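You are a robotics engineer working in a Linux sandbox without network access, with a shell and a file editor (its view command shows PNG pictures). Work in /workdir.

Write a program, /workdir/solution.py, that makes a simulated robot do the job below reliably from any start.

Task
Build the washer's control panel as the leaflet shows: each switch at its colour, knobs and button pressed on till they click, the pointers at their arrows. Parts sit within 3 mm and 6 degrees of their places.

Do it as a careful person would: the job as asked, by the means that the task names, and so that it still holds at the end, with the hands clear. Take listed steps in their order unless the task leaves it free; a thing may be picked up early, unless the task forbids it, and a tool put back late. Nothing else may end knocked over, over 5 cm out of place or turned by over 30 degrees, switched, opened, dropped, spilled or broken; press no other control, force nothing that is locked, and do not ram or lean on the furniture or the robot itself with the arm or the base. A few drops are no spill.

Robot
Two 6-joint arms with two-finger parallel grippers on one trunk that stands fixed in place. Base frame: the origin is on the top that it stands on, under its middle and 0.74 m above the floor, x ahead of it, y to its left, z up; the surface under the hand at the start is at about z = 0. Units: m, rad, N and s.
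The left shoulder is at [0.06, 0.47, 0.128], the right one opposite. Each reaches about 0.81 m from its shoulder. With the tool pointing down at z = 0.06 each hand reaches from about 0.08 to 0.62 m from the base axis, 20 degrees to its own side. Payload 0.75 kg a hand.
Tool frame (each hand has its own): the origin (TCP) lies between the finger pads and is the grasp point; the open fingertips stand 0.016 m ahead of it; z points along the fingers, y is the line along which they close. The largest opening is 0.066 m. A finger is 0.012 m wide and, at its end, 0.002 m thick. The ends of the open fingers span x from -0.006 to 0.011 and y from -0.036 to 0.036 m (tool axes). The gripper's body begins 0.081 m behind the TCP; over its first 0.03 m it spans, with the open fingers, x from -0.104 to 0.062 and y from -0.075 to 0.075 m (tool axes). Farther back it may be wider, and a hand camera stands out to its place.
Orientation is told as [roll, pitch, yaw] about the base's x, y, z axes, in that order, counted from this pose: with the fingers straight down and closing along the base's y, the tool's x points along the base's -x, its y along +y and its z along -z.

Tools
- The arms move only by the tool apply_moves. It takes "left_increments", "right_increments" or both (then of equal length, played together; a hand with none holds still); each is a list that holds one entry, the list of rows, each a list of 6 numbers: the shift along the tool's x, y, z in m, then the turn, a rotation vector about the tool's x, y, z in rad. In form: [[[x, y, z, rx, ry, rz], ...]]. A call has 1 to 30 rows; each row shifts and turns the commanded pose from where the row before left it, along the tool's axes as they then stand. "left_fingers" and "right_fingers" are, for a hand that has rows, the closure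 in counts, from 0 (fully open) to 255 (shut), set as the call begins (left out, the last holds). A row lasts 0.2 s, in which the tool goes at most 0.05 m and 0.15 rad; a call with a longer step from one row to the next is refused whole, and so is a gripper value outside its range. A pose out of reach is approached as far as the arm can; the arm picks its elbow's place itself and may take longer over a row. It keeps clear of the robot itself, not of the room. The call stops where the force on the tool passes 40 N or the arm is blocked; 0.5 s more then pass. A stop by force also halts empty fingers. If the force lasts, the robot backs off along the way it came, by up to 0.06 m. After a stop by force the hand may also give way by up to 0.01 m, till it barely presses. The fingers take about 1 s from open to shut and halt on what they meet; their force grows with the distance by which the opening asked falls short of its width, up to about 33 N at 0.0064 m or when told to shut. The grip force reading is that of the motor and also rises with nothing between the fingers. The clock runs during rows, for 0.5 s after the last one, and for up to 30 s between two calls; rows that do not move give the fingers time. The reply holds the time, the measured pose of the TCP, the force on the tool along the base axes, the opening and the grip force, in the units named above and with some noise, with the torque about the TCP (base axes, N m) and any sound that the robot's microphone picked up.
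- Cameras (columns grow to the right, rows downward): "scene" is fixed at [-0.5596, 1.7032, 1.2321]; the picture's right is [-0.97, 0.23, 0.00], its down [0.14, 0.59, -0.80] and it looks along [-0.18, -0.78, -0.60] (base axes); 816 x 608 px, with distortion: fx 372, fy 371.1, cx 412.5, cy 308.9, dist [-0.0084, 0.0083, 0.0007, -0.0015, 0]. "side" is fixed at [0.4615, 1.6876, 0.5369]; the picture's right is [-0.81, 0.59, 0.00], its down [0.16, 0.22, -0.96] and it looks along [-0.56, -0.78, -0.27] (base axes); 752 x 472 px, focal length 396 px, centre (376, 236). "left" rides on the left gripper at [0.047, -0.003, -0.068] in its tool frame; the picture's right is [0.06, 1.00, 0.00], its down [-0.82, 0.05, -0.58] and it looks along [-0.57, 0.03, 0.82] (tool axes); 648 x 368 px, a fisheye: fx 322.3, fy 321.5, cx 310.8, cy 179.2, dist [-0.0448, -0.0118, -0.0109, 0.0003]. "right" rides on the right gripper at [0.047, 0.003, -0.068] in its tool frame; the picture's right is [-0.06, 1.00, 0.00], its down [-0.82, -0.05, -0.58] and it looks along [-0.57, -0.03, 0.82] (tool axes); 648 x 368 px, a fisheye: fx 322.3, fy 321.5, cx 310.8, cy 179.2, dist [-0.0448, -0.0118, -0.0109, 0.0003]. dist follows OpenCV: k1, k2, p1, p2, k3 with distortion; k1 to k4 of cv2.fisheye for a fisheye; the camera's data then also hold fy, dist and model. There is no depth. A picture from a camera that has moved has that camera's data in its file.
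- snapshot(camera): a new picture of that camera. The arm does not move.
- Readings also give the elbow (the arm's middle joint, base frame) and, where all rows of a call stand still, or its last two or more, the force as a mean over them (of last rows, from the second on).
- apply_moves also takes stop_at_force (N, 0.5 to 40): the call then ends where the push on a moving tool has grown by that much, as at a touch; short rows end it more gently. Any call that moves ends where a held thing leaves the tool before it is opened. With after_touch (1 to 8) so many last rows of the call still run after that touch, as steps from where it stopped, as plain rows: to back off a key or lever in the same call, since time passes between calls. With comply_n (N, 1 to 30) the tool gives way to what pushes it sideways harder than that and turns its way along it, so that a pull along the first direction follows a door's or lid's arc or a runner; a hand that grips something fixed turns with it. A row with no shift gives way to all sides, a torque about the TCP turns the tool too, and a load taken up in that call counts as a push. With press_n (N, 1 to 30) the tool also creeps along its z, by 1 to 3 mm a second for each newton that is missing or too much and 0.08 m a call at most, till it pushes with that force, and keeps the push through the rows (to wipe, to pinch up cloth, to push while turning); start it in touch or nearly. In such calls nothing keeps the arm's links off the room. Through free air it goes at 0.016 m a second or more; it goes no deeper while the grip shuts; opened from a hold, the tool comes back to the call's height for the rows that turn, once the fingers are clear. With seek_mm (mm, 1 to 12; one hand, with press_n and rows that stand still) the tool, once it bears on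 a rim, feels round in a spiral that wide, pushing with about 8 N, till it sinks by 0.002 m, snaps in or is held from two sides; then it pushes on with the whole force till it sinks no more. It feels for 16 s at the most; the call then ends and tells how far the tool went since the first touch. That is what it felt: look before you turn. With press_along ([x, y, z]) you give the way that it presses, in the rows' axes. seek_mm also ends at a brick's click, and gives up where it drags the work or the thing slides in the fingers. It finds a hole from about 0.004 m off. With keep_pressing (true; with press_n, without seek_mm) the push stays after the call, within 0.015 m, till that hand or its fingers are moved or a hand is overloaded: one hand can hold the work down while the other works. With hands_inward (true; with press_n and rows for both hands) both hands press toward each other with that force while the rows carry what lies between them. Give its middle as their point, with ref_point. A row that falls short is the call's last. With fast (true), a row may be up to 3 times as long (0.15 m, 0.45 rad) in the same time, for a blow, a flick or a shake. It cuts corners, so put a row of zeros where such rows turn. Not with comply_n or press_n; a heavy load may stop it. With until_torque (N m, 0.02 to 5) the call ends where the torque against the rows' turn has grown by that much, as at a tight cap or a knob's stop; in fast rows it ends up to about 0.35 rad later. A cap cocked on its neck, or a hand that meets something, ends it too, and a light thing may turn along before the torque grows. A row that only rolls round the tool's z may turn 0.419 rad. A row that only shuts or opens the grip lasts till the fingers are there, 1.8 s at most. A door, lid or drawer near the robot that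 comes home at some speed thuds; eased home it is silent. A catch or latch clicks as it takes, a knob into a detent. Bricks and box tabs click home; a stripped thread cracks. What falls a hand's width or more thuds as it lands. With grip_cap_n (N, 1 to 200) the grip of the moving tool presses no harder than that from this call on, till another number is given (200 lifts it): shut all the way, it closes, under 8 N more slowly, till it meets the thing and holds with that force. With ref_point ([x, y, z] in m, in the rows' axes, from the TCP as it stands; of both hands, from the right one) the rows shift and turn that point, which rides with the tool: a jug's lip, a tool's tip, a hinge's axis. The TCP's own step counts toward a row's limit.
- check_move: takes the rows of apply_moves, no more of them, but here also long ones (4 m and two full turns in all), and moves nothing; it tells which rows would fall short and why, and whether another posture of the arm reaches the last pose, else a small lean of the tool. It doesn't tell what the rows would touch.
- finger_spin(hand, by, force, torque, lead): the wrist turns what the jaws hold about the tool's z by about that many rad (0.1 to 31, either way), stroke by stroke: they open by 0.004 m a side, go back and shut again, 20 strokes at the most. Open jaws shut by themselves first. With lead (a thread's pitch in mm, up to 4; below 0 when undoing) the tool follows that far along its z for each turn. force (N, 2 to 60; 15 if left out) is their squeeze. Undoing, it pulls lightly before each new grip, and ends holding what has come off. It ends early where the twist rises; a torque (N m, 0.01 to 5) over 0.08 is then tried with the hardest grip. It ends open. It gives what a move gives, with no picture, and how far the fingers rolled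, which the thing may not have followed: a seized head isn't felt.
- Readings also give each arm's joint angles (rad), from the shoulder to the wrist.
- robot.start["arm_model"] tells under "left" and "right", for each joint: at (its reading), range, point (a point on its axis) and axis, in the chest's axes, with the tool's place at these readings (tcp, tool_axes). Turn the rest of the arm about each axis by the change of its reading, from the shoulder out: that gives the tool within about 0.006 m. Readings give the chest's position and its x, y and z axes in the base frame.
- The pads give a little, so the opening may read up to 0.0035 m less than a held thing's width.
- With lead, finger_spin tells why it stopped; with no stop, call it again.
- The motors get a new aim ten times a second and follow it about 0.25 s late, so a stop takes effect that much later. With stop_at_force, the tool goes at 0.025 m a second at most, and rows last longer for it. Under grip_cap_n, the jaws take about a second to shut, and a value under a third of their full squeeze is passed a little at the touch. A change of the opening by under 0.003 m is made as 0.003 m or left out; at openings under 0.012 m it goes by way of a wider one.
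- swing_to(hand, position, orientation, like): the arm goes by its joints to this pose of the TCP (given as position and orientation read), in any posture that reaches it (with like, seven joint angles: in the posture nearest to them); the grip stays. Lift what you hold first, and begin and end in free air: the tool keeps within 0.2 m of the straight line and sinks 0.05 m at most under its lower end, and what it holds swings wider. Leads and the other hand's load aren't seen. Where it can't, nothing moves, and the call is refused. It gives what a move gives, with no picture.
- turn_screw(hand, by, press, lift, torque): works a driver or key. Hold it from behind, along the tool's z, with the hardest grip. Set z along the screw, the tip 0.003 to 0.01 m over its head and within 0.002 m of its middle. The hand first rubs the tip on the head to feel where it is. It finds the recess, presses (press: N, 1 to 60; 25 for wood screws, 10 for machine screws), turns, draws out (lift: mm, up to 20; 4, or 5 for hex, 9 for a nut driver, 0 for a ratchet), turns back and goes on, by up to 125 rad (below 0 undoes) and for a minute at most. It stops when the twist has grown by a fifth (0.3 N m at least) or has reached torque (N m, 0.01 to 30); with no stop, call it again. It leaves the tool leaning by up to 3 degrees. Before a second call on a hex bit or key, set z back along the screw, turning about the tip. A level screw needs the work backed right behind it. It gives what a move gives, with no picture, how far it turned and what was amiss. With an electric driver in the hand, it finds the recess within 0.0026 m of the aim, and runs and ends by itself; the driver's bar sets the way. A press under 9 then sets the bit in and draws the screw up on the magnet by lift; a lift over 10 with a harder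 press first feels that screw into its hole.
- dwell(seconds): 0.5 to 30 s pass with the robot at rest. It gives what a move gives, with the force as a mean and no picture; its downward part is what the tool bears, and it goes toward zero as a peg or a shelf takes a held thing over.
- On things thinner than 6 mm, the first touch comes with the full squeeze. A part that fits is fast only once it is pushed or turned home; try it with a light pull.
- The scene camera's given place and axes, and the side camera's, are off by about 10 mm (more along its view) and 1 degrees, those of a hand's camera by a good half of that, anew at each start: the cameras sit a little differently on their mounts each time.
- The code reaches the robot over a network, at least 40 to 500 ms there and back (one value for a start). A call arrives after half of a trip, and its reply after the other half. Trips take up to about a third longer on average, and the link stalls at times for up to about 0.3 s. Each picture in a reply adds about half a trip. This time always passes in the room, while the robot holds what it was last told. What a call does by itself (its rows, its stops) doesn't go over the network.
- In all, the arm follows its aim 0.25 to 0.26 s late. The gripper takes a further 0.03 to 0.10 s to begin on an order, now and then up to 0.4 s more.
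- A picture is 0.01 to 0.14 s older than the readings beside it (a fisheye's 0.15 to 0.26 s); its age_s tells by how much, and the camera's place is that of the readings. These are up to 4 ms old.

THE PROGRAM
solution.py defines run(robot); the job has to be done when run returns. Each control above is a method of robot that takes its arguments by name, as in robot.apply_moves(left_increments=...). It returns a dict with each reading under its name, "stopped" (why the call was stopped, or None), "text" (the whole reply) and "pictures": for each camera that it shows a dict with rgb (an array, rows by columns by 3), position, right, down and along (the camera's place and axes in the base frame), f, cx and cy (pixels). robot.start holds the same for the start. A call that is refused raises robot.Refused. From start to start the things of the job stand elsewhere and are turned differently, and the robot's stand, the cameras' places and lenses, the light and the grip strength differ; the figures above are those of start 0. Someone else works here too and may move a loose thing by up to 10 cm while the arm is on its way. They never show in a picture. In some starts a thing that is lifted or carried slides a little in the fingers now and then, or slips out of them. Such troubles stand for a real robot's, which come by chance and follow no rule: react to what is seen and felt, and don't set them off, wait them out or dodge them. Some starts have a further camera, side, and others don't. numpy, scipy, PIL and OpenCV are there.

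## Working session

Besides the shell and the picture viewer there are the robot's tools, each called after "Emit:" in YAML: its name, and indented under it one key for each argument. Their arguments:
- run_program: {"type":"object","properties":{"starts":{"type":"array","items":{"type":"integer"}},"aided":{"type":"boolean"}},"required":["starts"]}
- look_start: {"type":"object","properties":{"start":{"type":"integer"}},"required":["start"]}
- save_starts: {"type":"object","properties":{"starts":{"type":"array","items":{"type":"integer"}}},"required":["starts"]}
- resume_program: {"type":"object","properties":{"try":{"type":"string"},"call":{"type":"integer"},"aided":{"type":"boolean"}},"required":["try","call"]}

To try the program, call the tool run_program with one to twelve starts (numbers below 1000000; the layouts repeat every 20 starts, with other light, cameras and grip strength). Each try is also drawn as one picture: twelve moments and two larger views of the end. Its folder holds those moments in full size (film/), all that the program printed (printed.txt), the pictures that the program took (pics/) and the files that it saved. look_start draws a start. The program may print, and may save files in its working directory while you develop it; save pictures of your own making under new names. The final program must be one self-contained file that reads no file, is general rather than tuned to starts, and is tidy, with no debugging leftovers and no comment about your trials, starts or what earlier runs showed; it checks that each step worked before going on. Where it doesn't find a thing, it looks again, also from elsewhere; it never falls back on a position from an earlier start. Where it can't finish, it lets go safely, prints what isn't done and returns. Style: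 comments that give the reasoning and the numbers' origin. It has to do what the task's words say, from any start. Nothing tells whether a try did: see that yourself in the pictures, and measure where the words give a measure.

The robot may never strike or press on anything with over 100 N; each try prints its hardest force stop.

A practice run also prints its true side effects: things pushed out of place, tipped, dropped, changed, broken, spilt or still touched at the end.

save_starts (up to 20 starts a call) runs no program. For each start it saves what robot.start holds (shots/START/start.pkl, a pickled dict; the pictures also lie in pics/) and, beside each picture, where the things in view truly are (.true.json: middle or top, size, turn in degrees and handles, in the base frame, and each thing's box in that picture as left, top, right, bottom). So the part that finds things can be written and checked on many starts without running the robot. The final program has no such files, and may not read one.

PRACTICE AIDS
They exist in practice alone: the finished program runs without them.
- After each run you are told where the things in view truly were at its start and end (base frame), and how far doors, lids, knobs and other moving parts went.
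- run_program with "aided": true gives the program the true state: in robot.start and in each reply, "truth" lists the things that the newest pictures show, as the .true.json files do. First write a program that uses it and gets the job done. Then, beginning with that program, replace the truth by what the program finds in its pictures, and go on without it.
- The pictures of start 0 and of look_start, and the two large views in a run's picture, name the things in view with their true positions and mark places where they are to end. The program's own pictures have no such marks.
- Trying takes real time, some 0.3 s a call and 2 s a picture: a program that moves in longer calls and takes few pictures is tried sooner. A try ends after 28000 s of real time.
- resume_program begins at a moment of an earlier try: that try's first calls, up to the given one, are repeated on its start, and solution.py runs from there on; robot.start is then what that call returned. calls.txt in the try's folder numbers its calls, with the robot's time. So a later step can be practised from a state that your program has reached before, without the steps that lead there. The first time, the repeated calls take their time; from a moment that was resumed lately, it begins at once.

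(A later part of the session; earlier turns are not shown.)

```bash
cd /workdir; cat src/50_arm.py src/60_hand.py
```

```text
# ---------------------------------------------------------------------------
# Arms
# ---------------------------------------------------------------------------

# The readings list seven joints, of which the third is a dummy.
JOINTS = [0, 1, 3, 4, 5, 6]
# Each joint is a spring with friction: the command has to be ahead of it by so much (rad) to
# move it backward or forward. Measured on slow moves in free air, 0.45 m out from the shoulder.
LEADS = np.array([[-1.7, -27.6, -11.2, -1.9, -4.8, -2.2], [1.7, 5.8, 2.6, 1.9, 1.6, 2.2]]) * 1e-3
# The shoulder's leads change with its load, by so much for each metre farther out.
LEAD_SLOPES = np.array([[0, -54, 0, 0, 0, 0], [0, -35, 0, 0, 0, 0]]) * 1e-3
WRIST = np.array([0, 0, -0.2])
OPENING = 0.066


class Trouble(Exception):
    """A step didn't work; the text says what went wrong."""


class Chain:
    """An arm's kinematics, from robot.start["arm_model"]."""

    def __init__(self, model, chest):
        self.at = np.array(model["at"])[JOINTS]
        self.limits = np.array(model["range"])[JOINTS]
        self.points = carry(chest, model["point"])[JOINTS]
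        self.axes = unit(np.array(model["axis"])[JOINTS] @ chest[:3, :3].T)
        self.tool = chest @ frame(model["tcp"], rot(rotvec(np.transpose(model["tool_axes"]))))
        self.shoulder = self.points[1]

    def links(self, joints):
        """How each link has moved from where the model has it."""
        turns = rot(self.axes * (joints - self.at)[:, None])
        return list(accumulate((frame(point - turn @ point, turn) for point, turn in zip(self.points, turns)),
                               np.matmul))

    def forward(self, joints):
        return self.links(joints)[-1] @ self.tool

    def refine(self, pose, joints):
        """The joint angles near the given ones that put the tool at a pose, or None."""
        for _ in range(30):
            links = np.array(self.links(joints))
            tool = links[-1] @ self.tool
            error = np.r_[pose[:3, 3] - tool[:3, 3], rotvec(pose[:3, :3] @ tool[:3, :3].T)]
            if np.abs(error).max() < 1e-6:
                return joints
            axes = np.einsum("nij,nj->ni", links[:, :3, :3], self.axes)
            points = np.einsum("nij,nj->ni", links[:, :3, :3], self.points) + links[:, :3, 3]
            jacobian = np.hstack([np.cross(axes, tool[:3, 3] - points), axes]).T
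            step = np.linalg.solve(jacobian.T @ jacobian + 1e-6 * np.eye(6), jacobian.T @ error)
            joints = joints + step / max(1, np.abs(step).max() / 0.5)
        return None

    def solve(self, pose):
        """The joint angles for a pose with the elbow up and the wrist bent down, or None."""
        now, wanted = carry(self.tool, WRIST) - self.shoulder, carry(pose, WRIST) - self.shoulder
        swing = wrap(np.arctan2(wanted[1], wanted[0]) - np.arctan2(now[1], now[0]))
        joints = self.at + [swing * self.axes[0, 2], 0, 0, 0, 0, 0]
        joints[5] += yaw_of(pose @ inverse(self.forward(joints))) * np.sign(self.axes[5, 2])
        joints = self.refine(pose, joints)
        return None if joints is None else wrap(joints)


class Arm:
    """One arm: where its hand truly is, and moves that allow for its soft joints with friction.

    The true joint angles differ from the read ones by constant offsets. All poses that go in
    and out are true ones; joints and aim (the command) are angles as the robot reads them.
    """

    def __init__(self, robot, side):
        self.robot, self.side = robot, side
        start = robot.start
        chest = frame(start["chest position"], rot(rotvec(np.transpose(start["chest axes"]))))
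        self.chain = Chain(start["arm_model"][side], chest)
        self.offsets = np.zeros(6)
        self.learned = np.zeros((2, 6))
        self.closure = 0
        self.heard = ""
        self.take(start)
        # The robot starts out aiming straight down, about 5 mm above where the hand has sunk to.
        self.aim = self.chain.refine(frame(self.tool[:3, 3] + 5 * MM * Z, DOWN), self.joints)

    def take(self, reply):
        def reading(name):
            return np.array(reply[f"{self.side}_{name}"])

        read = frame(reading("position"), Rotation.from_euler("xyz", reading("orientation")).as_matrix() @ DOWN)
        # The pose is given more finely than the joint angles.
        coarse = reading("joint angles")[JOINTS]
        fine = self.chain.refine(read, coarse)
        self.joints = coarse if fine is None or np.abs(fine - coarse).max() > 0.01 else fine
        self.width = float(reading("gripper_width"))
        self.force = reading("mean force" if f"{self.side}_mean force" in reply else "wrist_force")
        self.heard += str(reply.get("heard") or "")

    @property
    def tool(self):
        return self.pose_at(self.joints)

    def pose_at(self, joints):
        return self.chain.forward(joints + self.offsets)

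    def joints_for(self, pose):
        joints = self.chain.solve(pose)
        if joints is None:
            raise Trouble(f"a place is out of the {self.side} arm's reach")
        return wrap(joints - self.offsets)

    def stretch(self, poses):
        """How far the wrist is from the shoulder."""
        return np.linalg.norm(poses[..., :3, :3] @ WRIST + poses[..., :3, 3] - self.chain.shoulder, axis=-1)

    def leads(self, joints):
        out = np.hypot(*(carry(self.chain.forward(joints), WRIST) - self.chain.shoulder)[:2])
        return LEADS + LEAD_SLOPES * (out - 0.45) + self.learned

    def send(self, aims, rest=2):
        """Moves the command through these joint angles. Tells whether the robot ran it to its end."""
        poses = [self.chain.forward(self.aim)]
        for aim in aims:
            step = twist_between(poses[-1], self.chain.forward(aim))
            # A row may go 0.05 m and turn 0.15 rad.
            count = int(max(np.linalg.norm(step[:3]) / 0.045, np.linalg.norm(step[3:]) / 0.14)) + 1
            poses += [self.chain.forward(between) for between in np.linspace(self.aim, aim, count + 1)[1:]]
            self.aim = aim
        rows = [twist_between(*pair).tolist() for pair in zip(poses, poses[1:])] + [[0.0] * 6] * rest
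        for first in range(0, len(rows), 30):
            reply = self.robot.apply_moves(**{f"{self.side}_increments": [rows[first:first + 30]],
                                              f"{self.side}_fingers": self.closure})
            self.take(reply)
            if reply["stopped"]:
                note("STOPPED", self.side, reply["stopped"])  # dev
                # After a stop the robot aims at where the hand is.
                self.aim = self.joints
                return False
        return True

    def line(self, goal, step):
        """Joint angles along a straight line to a goal, so far apart at most."""
        first, last = self.chain.forward(self.joints), self.chain.forward(goal)
        count = int(max(np.linalg.norm(last[:3, 3] - first[:3, 3]) / step,
                        np.abs(goal - self.joints)[3:].max() / 0.125)) + 1
        for share in np.arange(1, count) / count:
            # The hand turns as the joints would turn it, which keeps the wrist within its range.
            between = self.joints + share * (goal - self.joints)
            pose = frame(first[:3, 3] + share * (last[:3, 3] - first[:3, 3]), self.chain.forward(between)[:3, :3])
            joints = self.chain.refine(pose, between)
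            yield between if joints is None else joints
        yield goal

    def move(self, pose, step=0.035, free=True):
        """Goes straight to a pose, by so much a row. In free air, the miss teaches it the leads."""
        goal = self.joints_for(pose)
        aims, before = [], self.joints
        lead, way = np.clip(self.aim - self.joints, *self.leads(self.joints)), np.zeros(6)
        for joints in self.line(goal, step):
            # A joint that hardly has to move keeps its lead, and so stays put.
            moves = np.abs(joints - before) > 1.5e-4
            way = np.where(moves, np.sign(joints - before), way)
            back, forth = self.leads(joints)
            lead = np.where(way > 0, forth, np.where(way < 0, back, lead))
            if not aims:
                # All joints are wound up first, so that they set off together.
                aims.append(before + lead)
            aims.append(joints + lead)
            before = joints
        done = self.send(aims)
        if done and free:
            # Most of a miss comes from the load, and so holds for the other way in part, too.
            shares = np.where(np.array([way < 0, way > 0]), 0.6, 0.3) * (way != 0)
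            self.learned += shares * np.clip(goal - self.joints, -6e-3, 6e-3)
            self.learned = np.clip(self.learned, -0.015, 0.015)
        note_move(self, pose, step, free)  # dev
        return done

    def ease(self, pose, point, free=True):
        """A small, slow move that puts a point which rides with the tool exactly where the pose has it.

        The big joints go by jerks of a millimetre. So they only see to the height, and the wrist
        makes up for the rest by leaning the hand about that point, by up to a degree.
        """
        wrist = carry(pose, WRIST)
        aside = (carry(self.tool, WRIST) - wrist) * [1, 1, 0]
        aside *= min(1, 3.5 * MM / (np.linalg.norm(aside) + 1e-9))
        lean = rot(np.cross(Z, aside) / (wrist - point)[2])
        return self.move(frame(point - lean @ point, lean) @ pose, 4 * MM, free)

    def bear(self, depth):
        """Lowers the command by so much, whether the hand follows or not."""
        return self.send([self.chain.refine(raised(self.chain.forward(self.aim), -depth), self.aim)])

    def relax(self):
        """Takes the strain out of the joints where they stand."""
        return self.send([self.joints + self.leads(self.joints).mean(axis=0)])

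    def open_to(self, width):
        """Sets the opening; the fingers take about a second for their whole way."""
        before, self.closure = self.closure, int(np.clip(round(255 * (1 - width / OPENING)), 0, 255))
        self.send([], rest=3 + abs(self.closure - before) // 50)


# ---------------------------------------------------------------------------
# A hand with its camera
# ---------------------------------------------------------------------------

# At this height of the TCP, a held part passes 20 mm above the tallest thing on the bench.
ALOFT = 0.105
# Upper arm and forearm add up to 0.606 m. Toward that stretch the joints' friction shows as more
# and more force (24 N at 0.54 m, 33 N at 0.575 m), till the robot stops for it.
EASY_STRETCH, WORK_STRETCH, MOST_STRETCH = 0.5, 0.555, 0.585


def viewpoint(target, heading, elevation, distance):
    """The tool pose from which the camera looks at a point: toward a heading and so steeply down."""
    # With the tool upright the camera looks 55 degrees down, toward the tool's -x.
    axes = rot(Z * heading) @ rot(Y * (elevation - 55 * DEG)) @ DOWN
    return frame(target - axes @ (distance * np.array([-0.57, 0, 0.82]) + [0.047, 0, -0.068]), axes)


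def aloft(pose):
    return raised(pose, max(0, ALOFT - pose[2, 3]))


class Hand(Arm):
    def __init__(self, robot, side):
        super().__init__(robot, side)
        self.sign = 1 if side == "left" else -1
        picture = robot.start["pictures"][side]
        axes = rot(rotvec(np.transpose([picture["right"], picture["down"], picture["along"]])))
        self.cam_tool = self.mount = inverse(frame(picture["position"], axes)) @ self.tool
        self.balance = 1.0
        self.parked = False

    def reaches(self, pose, stretch=MOST_STRETCH):
        """Whether the arm gets there with some travel left in each joint and the wrist well bent."""
        joints = self.chain.solve(pose) if self.stretch(pose) < stretch else None
        if joints is None:
            return False
        joints = wrap(joints - self.offsets)
        low, high = self.chain.limits.T
        return bool(np.all((joints > low + 0.12) & (joints < high - 0.12)) and joints[4] > 0.3 and abs(joints[3]) < 1.4)

    def travel(self, pose, roomy=False):
        """Goes to a pose over the top of everything. Tells whether it got there."""
        self.parked = False
        route = [aloft(self.tool), aloft(pose), pose]
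        roll = self.joints_for(route[1])[5]
        # The hand's body sweeps 0.13 m, so near the mast or the leaflet it doesn't turn far.
        cramped = any(np.hypot(*each[:2, 3]) < 0.22 or each[0, 3] > 0.42 for each in route)
        if abs(roll - self.joints[5]) > 0.8 and (roomy or cramped):
            middle = self.joints_for(frame([0.3, 0.2 * self.sign, max(route[0][2, 3], route[1][2, 3])], DOWN))
            route[1:1] = [self.pose_at(np.r_[middle[:5], each]) for each in (self.joints[5], roll)]
        last = self.tool
        for each in route:
            if np.abs(each - last).max() > 1e-9 and not self.move(each, 0.015 if last[2, 3] < ALOFT - 1e-6 else 0.035):
                return False
            last = each
        return True

    def park(self):
        """Goes to its own side, out of the other hand's way."""
        if not self.parked:
            self.parked = self.travel(frame([0.33, 0.36 * self.sign, 0.2], DOWN))

    def snapshot(self):
        return self.robot.snapshot(camera=self.side)["pictures"][self.side]

    def look(self):
        return View(self.snapshot(), self)

    def tune_camera(self):
        """Finds the colour cast from the bench's wood, and how the camera sits from the fingers' outline.

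        Tells whether the outline was clear enough for that.
        """
        picture = self.snapshot()
        self.balance = 1.0
        view = View(picture, self)
        pixels = np.mgrid[5:view.rgb.shape[1]:6, 5:view.rgb.shape[0]:6].reshape(2, -1).T.astype(float)
        colours = view.sample(pixels[view.clear(0.3 * view.lens.rays(pixels))])
        colours = colours[colours.sum(1) > 0.6 * np.median(colours.sum(1))]
        warmth = (colours[:, 0] - colours[:, 2]) / (colours.sum(1) + 30)
        # Under white light the wood's red, green and blue stand as 1.12 to 1 to 0.81.
        self.balance = 140 * np.array([1.12, 1, 0.81]) / np.median(colours[warmth > np.percentile(warmth, 40)], axis=0)
        image, fingers = Image(picture, self.balance), fingers_shape(self.width)
        best = best_of(Fit(image, fingers, nudged(self.mount, np.r_[x, y, 0, 0, 0, 0] * MM), self.mount,
                           weights(4.5, 0.5), (24, 16, 8, 4, 2, 2)) for x in (-5, 0, 5) for y in (-5, 0, 5))
        note("fingers", self.side, best.match, tw(twist_between(self.mount, best.pose)), self.balance * 100)  # dev
        if best.match > GOOD_MATCH:
            self.cam_tool = self.mount = best.pose
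        return best.match > GOOD_MATCH


class Calibration:
    """Finds both arms' joint offsets from sightings of the chassis, which has to lie still and flat.

    A rest is one of the places where the chassis has lain.
    """

    def __init__(self, hands):
        self.hands = hands
        self.rests, self.sightings = [], []

    def count(self, hand):
        return sum(sighting[0] is hand for sighting in self.sightings)

    def add(self, fit):
        """Takes in a sighting, and gives the chassis's pose."""
        hand = fit.view.hand
        # Till a hand has three sightings, it places things up to 40 mm off.
        limit = 0.012 if self.count(hand) >= 3 else 0.06
        if not self.rests or np.abs(carry(fit.place, ENDS) - carry(self.rests[-1], ENDS))[:, :2].max() > limit:
            self.moved(fit.place)
        # The readings' noise adds 0.25 mm and 0.08 degrees to what the picture leaves open.
        spread = np.linalg.inv(fit.information + weights(30, 10)) + np.linalg.inv(weights(0.25, 0.08))
        self.sightings.append((hand, fit.view.joints, fit.pose, np.linalg.cholesky(np.linalg.inv(spread)).T,
                               len(self.rests) - 1))
        self.solve()
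        return self.rests[-1]

    def moved(self, pose):
        self.rests.append(upright(pose[:3, 3] * [1, 1, 0], yaw_of(pose)))

    def solve(self):
        guesses = list(self.rests)
        # The likely sizes of a hand's joint offsets and of its mount's error; then those of a rest's change.
        sizes = np.r_[np.array([1, 0.7, 0.7, 3, 3, 3]) * DEG, np.full(3, 0.5 * MM), np.full(3, 0.35 * DEG)]
        scale = np.r_[sizes, sizes, np.tile([0.05, 0.05, 0.3 * MM, 20 * DEG], len(guesses))]

        def misfit(unknowns):
            values = unknowns * scale
            for hand, own in zip(self.hands, values[:24].reshape(2, 12)):
                hand.offsets, hand.cam_tool = own[:6], nudged(hand.mount, own[6:])
            self.rests = [upright(guess[:3, 3] * [1, 1, 0] + change[:3], yaw_of(guess) + change[3])
                          for guess, change in zip(guesses, values[24:].reshape(-1, 4))]
            errors = []
            for hand, joints, pose, whiten, rest in self.sightings:
                error = whiten @ twist_between(pose, hand.cam_tool @ inverse(hand.pose_at(joints)) @ self.rests[rest])
                # A wrong sighting must not pull hard.
                errors.append(error / (1 + error @ error / 30) ** 0.25)
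            return np.concatenate([*errors, unknowns])

        start = np.zeros(len(scale))
        start[:24] = np.ravel([np.r_[hand.offsets, twist_between(hand.mount, hand.cam_tool)] for hand in self.hands]) / scale[:24]
        result = least_squares(misfit, start, max_nfev=6)
        misfit(result.x)
        note("calibrated", len(self.sightings), len(self.rests), "cost", result.cost, *[hand.offsets / DEG for hand in self.hands])  # dev


ENDS = np.array([[-0.14, 0, 0], [0.14, 0, 0]])
```

```bash
cd /workdir; cat src/10_geometry.py src/20_shapes.py src/25_parts.py src/40_edges.py
```

```text
from itertools import accumulate, permutations, product

import cv2
import numpy as np
from scipy.optimize import least_squares
from scipy.spatial import ConvexHull
from scipy.spatial.transform import Rotation

MM = 1e-3
DEG = np.pi / 180
X, Y, Z = np.eye(3)


# ---------------------------------------------------------------------------
# Frames: 4 x 4 matrices. a_b maps coordinates in frame b to frame a.
# ---------------------------------------------------------------------------

def rot(vector):
    return Rotation.from_rotvec(vector).as_matrix()


def rotvec(matrix):
    return Rotation.from_matrix(matrix[:3, :3]).as_rotvec()


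def frame(position=(0, 0, 0), axes=np.eye(3)):
    result = np.eye(4)
    result[:3, :3] = axes
    result[:3, 3] = position
    return result


def upright(position, yaw=0.0):
    return frame(position, rot(Z * yaw))


def raised(pose, height):
    return frame(Z * height) @ pose


def inverse(pose):
    return frame(-pose[:3, :3].T @ pose[:3, 3], pose[:3, :3].T)


def carry(pose, points):
    return np.asarray(points, float) @ pose[:3, :3].T + pose[:3, 3]


def nudged(pose, twist):
    """The pose shifted and turned along its own axes."""
    return pose @ frame(twist[:3], rot(twist[3:]))


def twist_between(pose, other):
    """The twist for which nudged(pose, twist) is other."""
    step = inverse(pose) @ other
    return np.r_[step[:3, 3], rotvec(step)]


def yaw_of(pose):
    return np.arctan2(pose[1, 0] - pose[0, 1], pose[0, 0] + pose[1, 1])


def wrap(angle, period=2 * np.pi):
    return (angle + period / 2) % period - period / 2


def unit(vectors):
    vectors = np.asarray(vectors, float)
    return vectors / (np.linalg.norm(vectors, axis=-1, keepdims=True) + 1e-12)


def weights(shift_mm, turn_deg):
    """Information matrix of a pose that is known to so many mm and degrees along its axes."""
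    sigma = np.r_[np.broadcast_to(shift_mm, 3) * MM, np.broadcast_to(turn_deg, 3) * DEG]
    return np.diag(sigma ** -2.0)


# ---------------------------------------------------------------------------
# Shapes: what a part's edges look like from a given side
# ---------------------------------------------------------------------------

# A cue is a mix of the white-balanced red, green and blue that is greater inside a
# part than around it. The colours' mixes are near zero on wood, so shadows hardly show.
CUES = {
    "any": (0, 0, 0),
    "red": (0.9, -1.1, 0),
    "green": (-1.2, 1.2, 0),
    "blue": (-0.4, -0.4, 0.9),
    "yellow": (0.35, 0.35, -0.95),
    "teal": (-1.0, 0.5, 0.5),
    "grey": (-1.3, -0.3, 2.0),
    "beige": (-4.0, 6.8, -2.8),
    "black": (-0.33, -0.34, -0.33),
    "white": (0.33, 0.34, 0.33),
}
CUE_INDEX = {name: index for index, name in enumerate(CUES)}
CUE_MIX = np.array(list(CUES.values()), np.float32)


class Shape:
    """Edge points with the two faces that meet there, and convex solids that hide things.

    Lengths are given in mm and kept in m. An edge counts where it is an outline (one of its
    faces is seen) and, if it is sharp, also where both are.
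    """

    def __init__(self, spacing=1.5):
        self.spacing = spacing
        self.rows = []
        self.solids = []

    def point(self, place, face, other, cue, sharp):
        self.rows.append([*place, *unit(face), *unit(other), CUE_INDEX[cue], sharp])

    def edge(self, start, end, face, other, cue, sharp=True, count=None):
        start, end = np.array(start, float), np.array(end, float)
        length = np.linalg.norm(end - start)
        # Corners are blurred round, so the points keep 0.8 mm away from them.
        spare = min(0.8 / length, 0.4)
        count = count or max(2, round(length / self.spacing))
        for share in np.linspace(spare, 1 - spare, count):
            self.point(start + share * (end - start), face, other, cue, sharp)

    def trace(self, corners, z, cue, count=None):
        """A line of edges on a level face, with the colour on its left."""
        for start, end in zip(corners, corners[1:]):
            out = 0.01 * unit([end[1] - start[1], start[0] - end[0], 0])
            self.edge([*start, z], [*end, z], Z + out, -Z + out, cue, count=count)

    def mark(self, corners, z, cue, count=None):
        """A flat patch of colour; its corners run anticlockwise."""
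        self.trace(corners + corners[:1], z, cue, count)

    def spot(self, middle, radius, z, cue, count=16):
        """A round mark or hole in a top face."""
        for angle in np.arange(count) * 2 * np.pi / count:
            out = rot(Z * angle) @ X
            self.point([*middle, z] + radius * out, Z + 0.01 * out, -Z + 0.01 * out, cue, True)

    def solid(self, corners):
        planes = np.unique(ConvexHull(np.array(corners) * MM).equations.round(7), axis=0)
        self.solids.append(planes)

    def block(self, low, high):
        self.solid([[x, y, z] for x in (low[0], high[0]) for y in (low[1], high[1])
                    for z in (low[2], high[2])])

    def box(self, low, high, cue, foot=True, count=None):
        self.block(low, high)
        bounds = np.array([low, high], float)
        for along in range(3):
            first, second = (along + 1) % 3, (along + 2) % 3
            for i in (0, 1):
                for j in (0, 1):
                    ends = bounds.copy()
                    ends[:, first], ends[:, second] = bounds[i, first], bounds[j, second]
                    if foot or ends[:, 2].max() > low[2]:
                        self.edge(*ends, np.eye(3)[first] * (2 * i - 1),
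                                  np.eye(3)[second] * (2 * j - 1), cue, count=count)

    def rim(self, middle, radius, z, face, cue, count, sharp=True):
        for angle in np.arange(count) * 2 * np.pi / count:
            out = rot(Z * angle) @ X
            self.point([*middle, z] + radius * out, out, face, cue, sharp)

    def barrel(self, middle, radii, heights, cue, count):
        """The side of an upright cylinder or cone, as 36 flats of which only the outline counts."""
        slope = (radii[0] - radii[1]) / (heights[1] - heights[0])
        corners = []
        for angle in np.arange(36) * 10 * DEG:
            out = rot(Z * angle) @ X
            ends = [[*middle, z] + r * out for r, z in zip(radii, heights)]
            faces = [rot(Z * (angle + side * 5 * DEG)) @ [1, 0, slope] for side in (-1, 1)]
            if count:
                self.edge(*ends, *faces, cue, sharp=False, count=count)
            corners += ends
        self.solid(np.reshape(corners, (36, 2, 3))[::3].reshape(-1, 3))

    def mount(self, other, offset):
        """Another shape has been put on this one at an offset (m), and hides some of it from now on."""
        self.solids += [np.c_[planes[:, :3], planes[:, 3] - planes[:, :3] @ offset] for planes in other.solids]

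    def done(self):
        rows = np.array(self.rows).reshape(-1, 11)
        self.points, self.face, self.other = rows[:, :3] * MM, rows[:, 3:6], rows[:, 6:9]
        self.cue, self.sharp = rows[:, 9].astype(int), rows[:, 10] > 0
        self.tangent = unit(np.cross(self.face, self.other))
        self.outward = unit(self.face + self.other)
        return self


def clearance(shape, pose, points):
    """How far the nearest of some points is from a shape's solids; below zero if it is inside."""
    points = carry(inverse(pose), points)
    return min((points @ planes[:, :3].T + planes[:, 3]).max(axis=1).min() for planes in shape.solids)


def hidden(eye, points, solids, grow):
    """Which points a convex solid, grown by so much, hides from the eye (all in one frame)."""
    result = np.zeros(len(points), bool)
    rays = points - eye
    for planes in solids:
        start = planes[:, :3] @ eye + planes[:, 3] - grow
        rate = rays @ planes[:, :3].T
        crossing = -start / np.where(np.abs(rate) < 1e-12, 1e-12, rate)
        enters = np.where(rate < 0, crossing, 0).max(axis=1)
        leaves = np.where(rate >= 0, crossing, 1).min(axis=1)
        result |= enters < np.minimum(leaves, 1)
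    return result


# ---------------------------------------------------------------------------
# The parts, in mm, as measured from close views. Each frame lies under the middle of the part,
# z up and y toward the panel's back: the side of the terminals, the lip and the arrows.
# ---------------------------------------------------------------------------

SLOTS = {"blue": -100, "red": -48, "black": 8, "yellow": 63, "green": 108}
PLATE_TOP, POCKET_TOP, WALL_TOP, PIN_X = 7, 15, 34, 132
SWITCH_TOP, SHAFT_TOP = 22.3, 42.5
FASCIA_TOP, LIP_Y, LIP_TOP = 3, 39, 21
# Radius and height of what goes on the shafts.
CAPS = {"small knob": (14.3, 20), "large knob": (18.25, 20), "button": (10.75, 16)}


def switch_half_width(colour):
    return 9.7 if colour == "green" else 13.9


def chassis_shape():
    shape = Shape()
    for colour, x in SLOTS.items():
        half = switch_half_width(colour) + 0.4
        shape.mark([(x - half, -39.9), (x + half, -39.9), (x + half, -22), (x - half, -22)],
                   PLATE_TOP, colour, count=12)
        # The pocket's walls shine along their tops; the back wall has a gap for the terminals.
        half += 3.4
        shape.trace([(x - 8, 15.7), (x - half, 15.7), (x - half, -15.7), (x + half, -15.7),
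                     (x + half, 15.7), (x + 8, 15.7)], POCKET_TOP, "white")
        shape.block((x - half, -15.7, PLATE_TOP), (x + half, 15.7, POCKET_TOP))
    for side in (-1, 1):
        shape.edge((-136, side * 45.8, PLATE_TOP), (136, side * 45.8, PLATE_TOP), Z, side * Y, "grey", count=80)
        near, far = sorted([side * 127.3, side * 137.7])
        shape.box((near, -39.7, PLATE_TOP), (far, 39.7, WALL_TOP), "grey", foot=False, count=16)
        shape.barrel((side * PIN_X, 0), (3, 3), (WALL_TOP + 1, 40), "any", 4)
    return shape.done()


def switch_shape(colour):
    shape = Shape()
    half = switch_half_width(colour)
    shape.box((-half, -11.7, 0), (half, 11.7, SWITCH_TOP), colour, count=14)
    shape.barrel((0, 0), (4.3, 4.3), (SWITCH_TOP, 29.4), "any", 2)
    shape.rim((0, 0), 4.3, SWITCH_TOP, -Z, "any", 14, sharp=False)
    shape.barrel((0, 0), (2.9, 2.9), (30, SHAFT_TOP - 2), "any", 8)
    shape.rim((0, 0), 2.4, SHAFT_TOP - 1, Z, "any", 12, sharp=False)
    shape.trace([(6.2, 13), (6.2, 22.2), (-6.2, 22.2), (-6.2, 13)], 2.8, "yellow")
    return shape.done()


def fascia_shape():
    shape = Shape(spacing=3)
    for colour, x in SLOTS.items():
        shape.spot((x, 0), 5.15, FASCIA_TOP, "any", 12)
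        if colour != "green":
            shape.mark([(x, 21), (x + 3.9, 28.3), (x - 3.9, 28.3)], FASCIA_TOP, "teal", count=3)
    end, front, back, lip = 139.8, -41.8, 41.8, 36
    for side in (-1, 1):
        x = side * end
        shape.spot((side * PIN_X, 0), 3.2, FASCIA_TOP, "any", 8)
        shape.edge((x, front, FASCIA_TOP), (x, lip, FASCIA_TOP), Z, side * X, "grey", sharp=False)
        shape.edge((x, front, 0), (x, back, 0), -Z, side * X, "grey", sharp=False)
        shape.edge((x, lip, FASCIA_TOP), (x, lip, LIP_TOP), -Y, side * X, "grey", sharp=False)
        shape.edge((x, back, 0), (x, back, LIP_TOP), Y, side * X, "grey", sharp=False)
    for y, z, face, other in [(front, FASCIA_TOP, Z, -Y), (front, 0, -Z, -Y), (lip, LIP_TOP, Z, -Y),
                              (back, LIP_TOP, Z, Y), (back, 0, -Z, Y)]:
        shape.edge((-end, y, z), (end, y, z), face, other, "grey", sharp=z == LIP_TOP)
    shape.block((-end, front, 0), (end, back, FASCIA_TOP))
    shape.block((-end, lip, 0), (end, back, LIP_TOP))
    return shape.done()


def cap_shape(kind):
    shape = Shape()
    radius, height = CAPS[kind]
    # The tops are bevelled, and the outline keeps about 1 mm under the full height.
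    top, bevel = height - 1, 2
    cue = "teal" if kind == "button" else "grey"
    shape.barrel((0, 0), (radius, radius), (0, top - bevel), cue, 10)
    shape.barrel((0, 0), (radius, radius - bevel), (top - bevel, top), cue, 0)
    for angle in np.arange(60) * 6 * DEG:
        out = rot(Z * angle) @ X
        shape.point(radius * out, out, -Z, cue, False)
        shape.point(radius * out + (top - bevel) * Z, out, out + Z, cue, False)
        shape.point((radius - bevel) * out + top * Z, out + Z, Z, cue, False)
        # On the near side the bright top sets off against the shaded flank.
        shape.point(radius * out + (top - bevel) * Z, out, out + Z, "any", True)
    if kind != "button":
        shape.mark([(-1.5, 1), (1.5, 1), (1.5, radius - 1), (-1.5, radius - 1)], top + 0.3, "teal")
    return shape.done()


def fingers_shape(width):
    """The fingers in the tool frame: the edges that the hand's camera sees of them, and their bulk."""
    shape = Shape()
    for side in (-1, 1):
        def place(x, y, z):
            return np.array([x - 0.7, side * (width / MM / 2 + y), z])

        for start, end, out, count in [((-1, -0.26, 16), (9, -0.26, 16), Z, 10),
                                       ((-0.93, 0, 16), (-18.3, 4.63, -34), -side * Y, 30),
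                                       ((9.26, 2.25, 16), (16.4, 16.85, -19), X + side * Y + Z, 25)]:
            start, end = place(*start), place(*end)
            along, toward = unit(end - start), np.array([47, 0, -68]) - start
            toward = unit(toward - along * (toward @ along))
            aside = np.cross(along, toward)
            aside *= 0.01 * np.sign(aside @ out)
            shape.edge(start, end, toward + aside, -toward + aside, "black", count=count)
        shape.solid([place(*corner) for corner in [
            (-1, -0.3, 16), (9.3, -0.3, 16), (9.3, 2.3, 16), (-1, 2.3, 16), (-30, 7.5, -68), (18, 5, -40),
            (20, 24, -36), (10, 45, -75), (-30, 45, -75)]])
        shape.solid([place(x, y, z) for y in (4, 26)
                     for x, z in [(10, -36), (21, -39), (25, -44), (25, -52), (20, -60), (10, -75)]])
    return shape.done()


def hand_shape(width):
    """All of the hand that could bump into something, in the tool frame."""
    shape = fingers_shape(width)
    shape.block((-104, -75, -111), (62, 75, -81))
    shape.block((-125, -75, -160), (75, 75, -111))
    # The camera's housing, taken as 40 mm across.
    shape.block((30, -24, -90), (66, 24, -56))
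    return shape


# ---------------------------------------------------------------------------
# Fitting a shape to the edges in a picture
# ---------------------------------------------------------------------------

class Lens:
    """OpenCV's fisheye model."""

    def __init__(self, picture):
        self.focal = np.array([picture["f"], picture["fy"]])
        self.centre = np.array([picture["cx"], picture["cy"]])
        self.k = np.array(picture["dist"])

    def stretch(self, angle):
        square = angle * angle
        return 1 + square * (self.k[0] + square * (self.k[1] + square * (self.k[2] + square * self.k[3])))

    def pixels(self, points):
        aside = np.hypot(points[..., 0], points[..., 1]) + 1e-12
        # The model folds back beyond 1.3 rad, which lies outside the picture.
        angle = np.minimum(np.arctan2(aside, points[..., 2]), 1.3)
        return points[..., :2] * (angle * self.stretch(angle) / aside)[..., None] * self.focal + self.centre

    def rays(self, pixels):
        flat = (np.asarray(pixels, float) - self.centre) / self.focal
        radius = np.linalg.norm(flat, axis=-1) + 1e-12
        angle = radius
        for _ in range(12):
            angle = np.minimum(radius / self.stretch(angle), 1.3)
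        return np.concatenate([flat * (np.sin(angle) / radius)[..., None], np.cos(angle)[..., None]], -1)


class Image:
    """A hand camera's picture, with the things that are known to stand in its way."""

    def __init__(self, picture, balance=1.0):
        self.lens = Lens(picture)
        self.rgb = (picture["rgb"] * balance).astype(np.float32)
        self.smooth = cv2.GaussianBlur(self.rgb, (0, 0), 0.7)
        self.screens = []

    def inside(self, pixels, margin=3):
        height, width = self.rgb.shape[:2]
        # The lens's image circle has a radius of about 322 px.
        return ((np.linalg.norm(pixels - self.lens.centre, axis=-1) < 305 - margin)
                & (pixels[..., 0] > margin) & (pixels[..., 0] < width - 1 - margin)
                & (pixels[..., 1] > margin) & (pixels[..., 1] < height - 1 - margin))

    def clear(self, points, screens=()):
        """Which points (camera frame) lie in the picture and behind no screen (pose, shape, margin)."""
        seen = self.inside(self.lens.pixels(points))
        for pose, shape, margin in [*self.screens, *screens]:
            back = inverse(pose)
            seen[seen] = ~hidden(back[:3, 3], carry(back, points[seen]), shape.solids, margin)
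        return seen

    def sample(self, pixels):
        grid = pixels.reshape(-1, 1, 2).astype(np.float32)
        # remap takes at most 32767 rows at a time.
        parts = [cv2.remap(self.smooth, grid[i:i + 30000], None, cv2.INTER_LINEAR,
                           borderMode=cv2.BORDER_REPLICATE) for i in range(0, len(grid), 30000)]
        return np.concatenate(parts or [np.zeros(0)]).reshape(*pixels.shape[:-1], 3)


class Outline:
    """The edge points of a shape that the camera sees at a pose, and the picture across them."""

    def __init__(self, image, shape, pose, screens=()):
        self.image = image
        eye = inverse(pose)[:3, 3]
        toward = unit(eye - shape.points)
        facing = np.stack([(toward * shape.face).sum(1), (toward * shape.other).sum(1)])
        both = facing.min(0) > 0
        # A face that is seen almost edge-on puts two edges too close to tell apart.
        index = np.flatnonzero((facing.max(0) > 0) & (~both | shape.sharp & (facing.min(0) > 0.12)))
        index = index[image.clear(carry(pose, shape.points[index]), screens)]
        index = index[~hidden(eye, shape.points[index], shape.solids, -0.3 * MM)]
        self.index = index
        self.points = shape.points[index]
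        self.cue = np.where(both[index], 0, shape.cue[index])
        self.pixels = self.project(pose, self.points)
        along = self.project(pose, self.points + 0.1 * MM * shape.tangent[index]) - self.pixels
        # Far or foreshortened points crowd together and tell less each.
        self.share = np.minimum(np.linalg.norm(along, axis=1) * 10 * shape.spacing / 3, 1)
        self.along = unit(along)
        normal = self.along[:, ::-1] * [1, -1]
        out = self.project(pose, self.points + 0.1 * MM * shape.outward[index]) - self.pixels
        self.normal = normal * np.where((normal * out).sum(1) < 0, -1, 1)[:, None]

    def project(self, pose, points):
        return self.image.lens.pixels(carry(pose, points))

    def contrast(self, offsets):
        """The step across each edge at these offsets (px), as a share of the local brightness."""
        middle = self.pixels[:, None] + offsets[None, :, None] * self.normal[:, None]
        sides = [sum(self.image.sample(middle + side * self.normal[:, None] + slide * self.along[:, None])
                     for slide in (-1.2, 0, 1.2)) / 3 for side in (-1, 1)]
        step = sides[0] - sides[1]
        cued = np.einsum("nkc,nc->nk", step, CUE_MIX[self.cue])
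        step = np.where(self.cue[:, None] == 0, np.linalg.norm(step, axis=2) / 1.7, cued)
        light = (sides[0] + sides[1]).mean(axis=(1, 2)) / 2
        return step / (light[:, None] + 25)

    def search(self, reach):
        """Each point's offset to its likeliest edge within reach (px), and how far to trust it."""
        offsets = np.arange(-reach - 0.5, reach + 0.6, 0.5)
        step = self.contrast(offsets)
        inner = step[:, 1:-1]
        peak = (inner >= step[:, :-2]) & (inner > step[:, 2:]) & (inner > 0.025)
        worth = np.where(peak, np.sqrt(np.abs(inner)) / (1 + (offsets[1:-1] / reach) ** 2), 0)
        best = worth.argmax(axis=1) + 1
        rows = np.arange(len(best))
        before, top, after = step[rows, best - 1], step[rows, best], step[rows, best + 1]
        between = np.clip((before - after) / (2 * (before - 2 * top + after) - 1e-9), -1, 1)
        trust = np.where(peak.any(axis=1), np.minimum(top / 0.1, 1), 0)
        return offsets[best] + 0.5 * between, trust * self.share

    def jacobian(self, pose):
        """How far each point moves along its normal as the pose is nudged."""
        moved = [self.project(nudged(pose, 1e-5 * axis), self.points) for axis in np.eye(6)]
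        return np.stack([((pixels - self.pixels) * self.normal).sum(1) for pixels in moved], 1) / 1e-5


class Fit:
    """A shape's pose in the camera frame, drawn to the picture's edges and held by a prior.

    match is the share of the expected edges that was found, size how much edge that is, and
    information what the picture alone tells about the pose.
    """

    def __init__(self, image, shape, pose, prior, prior_weights, reaches=(8, 5, 3, 2, 2), screens=()):
        self.pose, self.match, self.size = pose, 0.0, 0.0
        self.information = np.zeros((6, 6))
        for reach in reaches:
            outline = Outline(image, shape, self.pose, screens)
            if len(outline.points) < 8:
                self.match = self.size = 0.0
                return
            offset, trust = outline.search(reach)
            jacobian = outline.jacobian(self.pose)
            away = twist_between(self.pose, prior)
            twist = np.zeros(6)
            # Neighbouring points share their errors, so each counts as 1 px off or more.
            noise = max(1.0, reach / 2.5)
            for scale in np.array([0.8, 0.5, 0.35, 0.3, 0.3]) * reach:
                left = offset - jacobian @ twist
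                weight = trust / (1 + (left / scale) ** 2) ** 2 / noise ** 2
                self.information = jacobian.T * weight @ jacobian
                twist = np.linalg.solve(self.information + prior_weights,
                                        jacobian.T @ (weight * offset) + prior_weights @ away)
            self.pose = nudged(self.pose, twist)
            self.size = (trust * np.exp(-(offset - jacobian @ twist) ** 2 / 2)).sum()
            self.match = self.size / outline.share.sum()

    @property
    def worth(self):
        """The match, marked down where little of the shape is in view."""
        return self.match * self.size / (self.size + 10)
```

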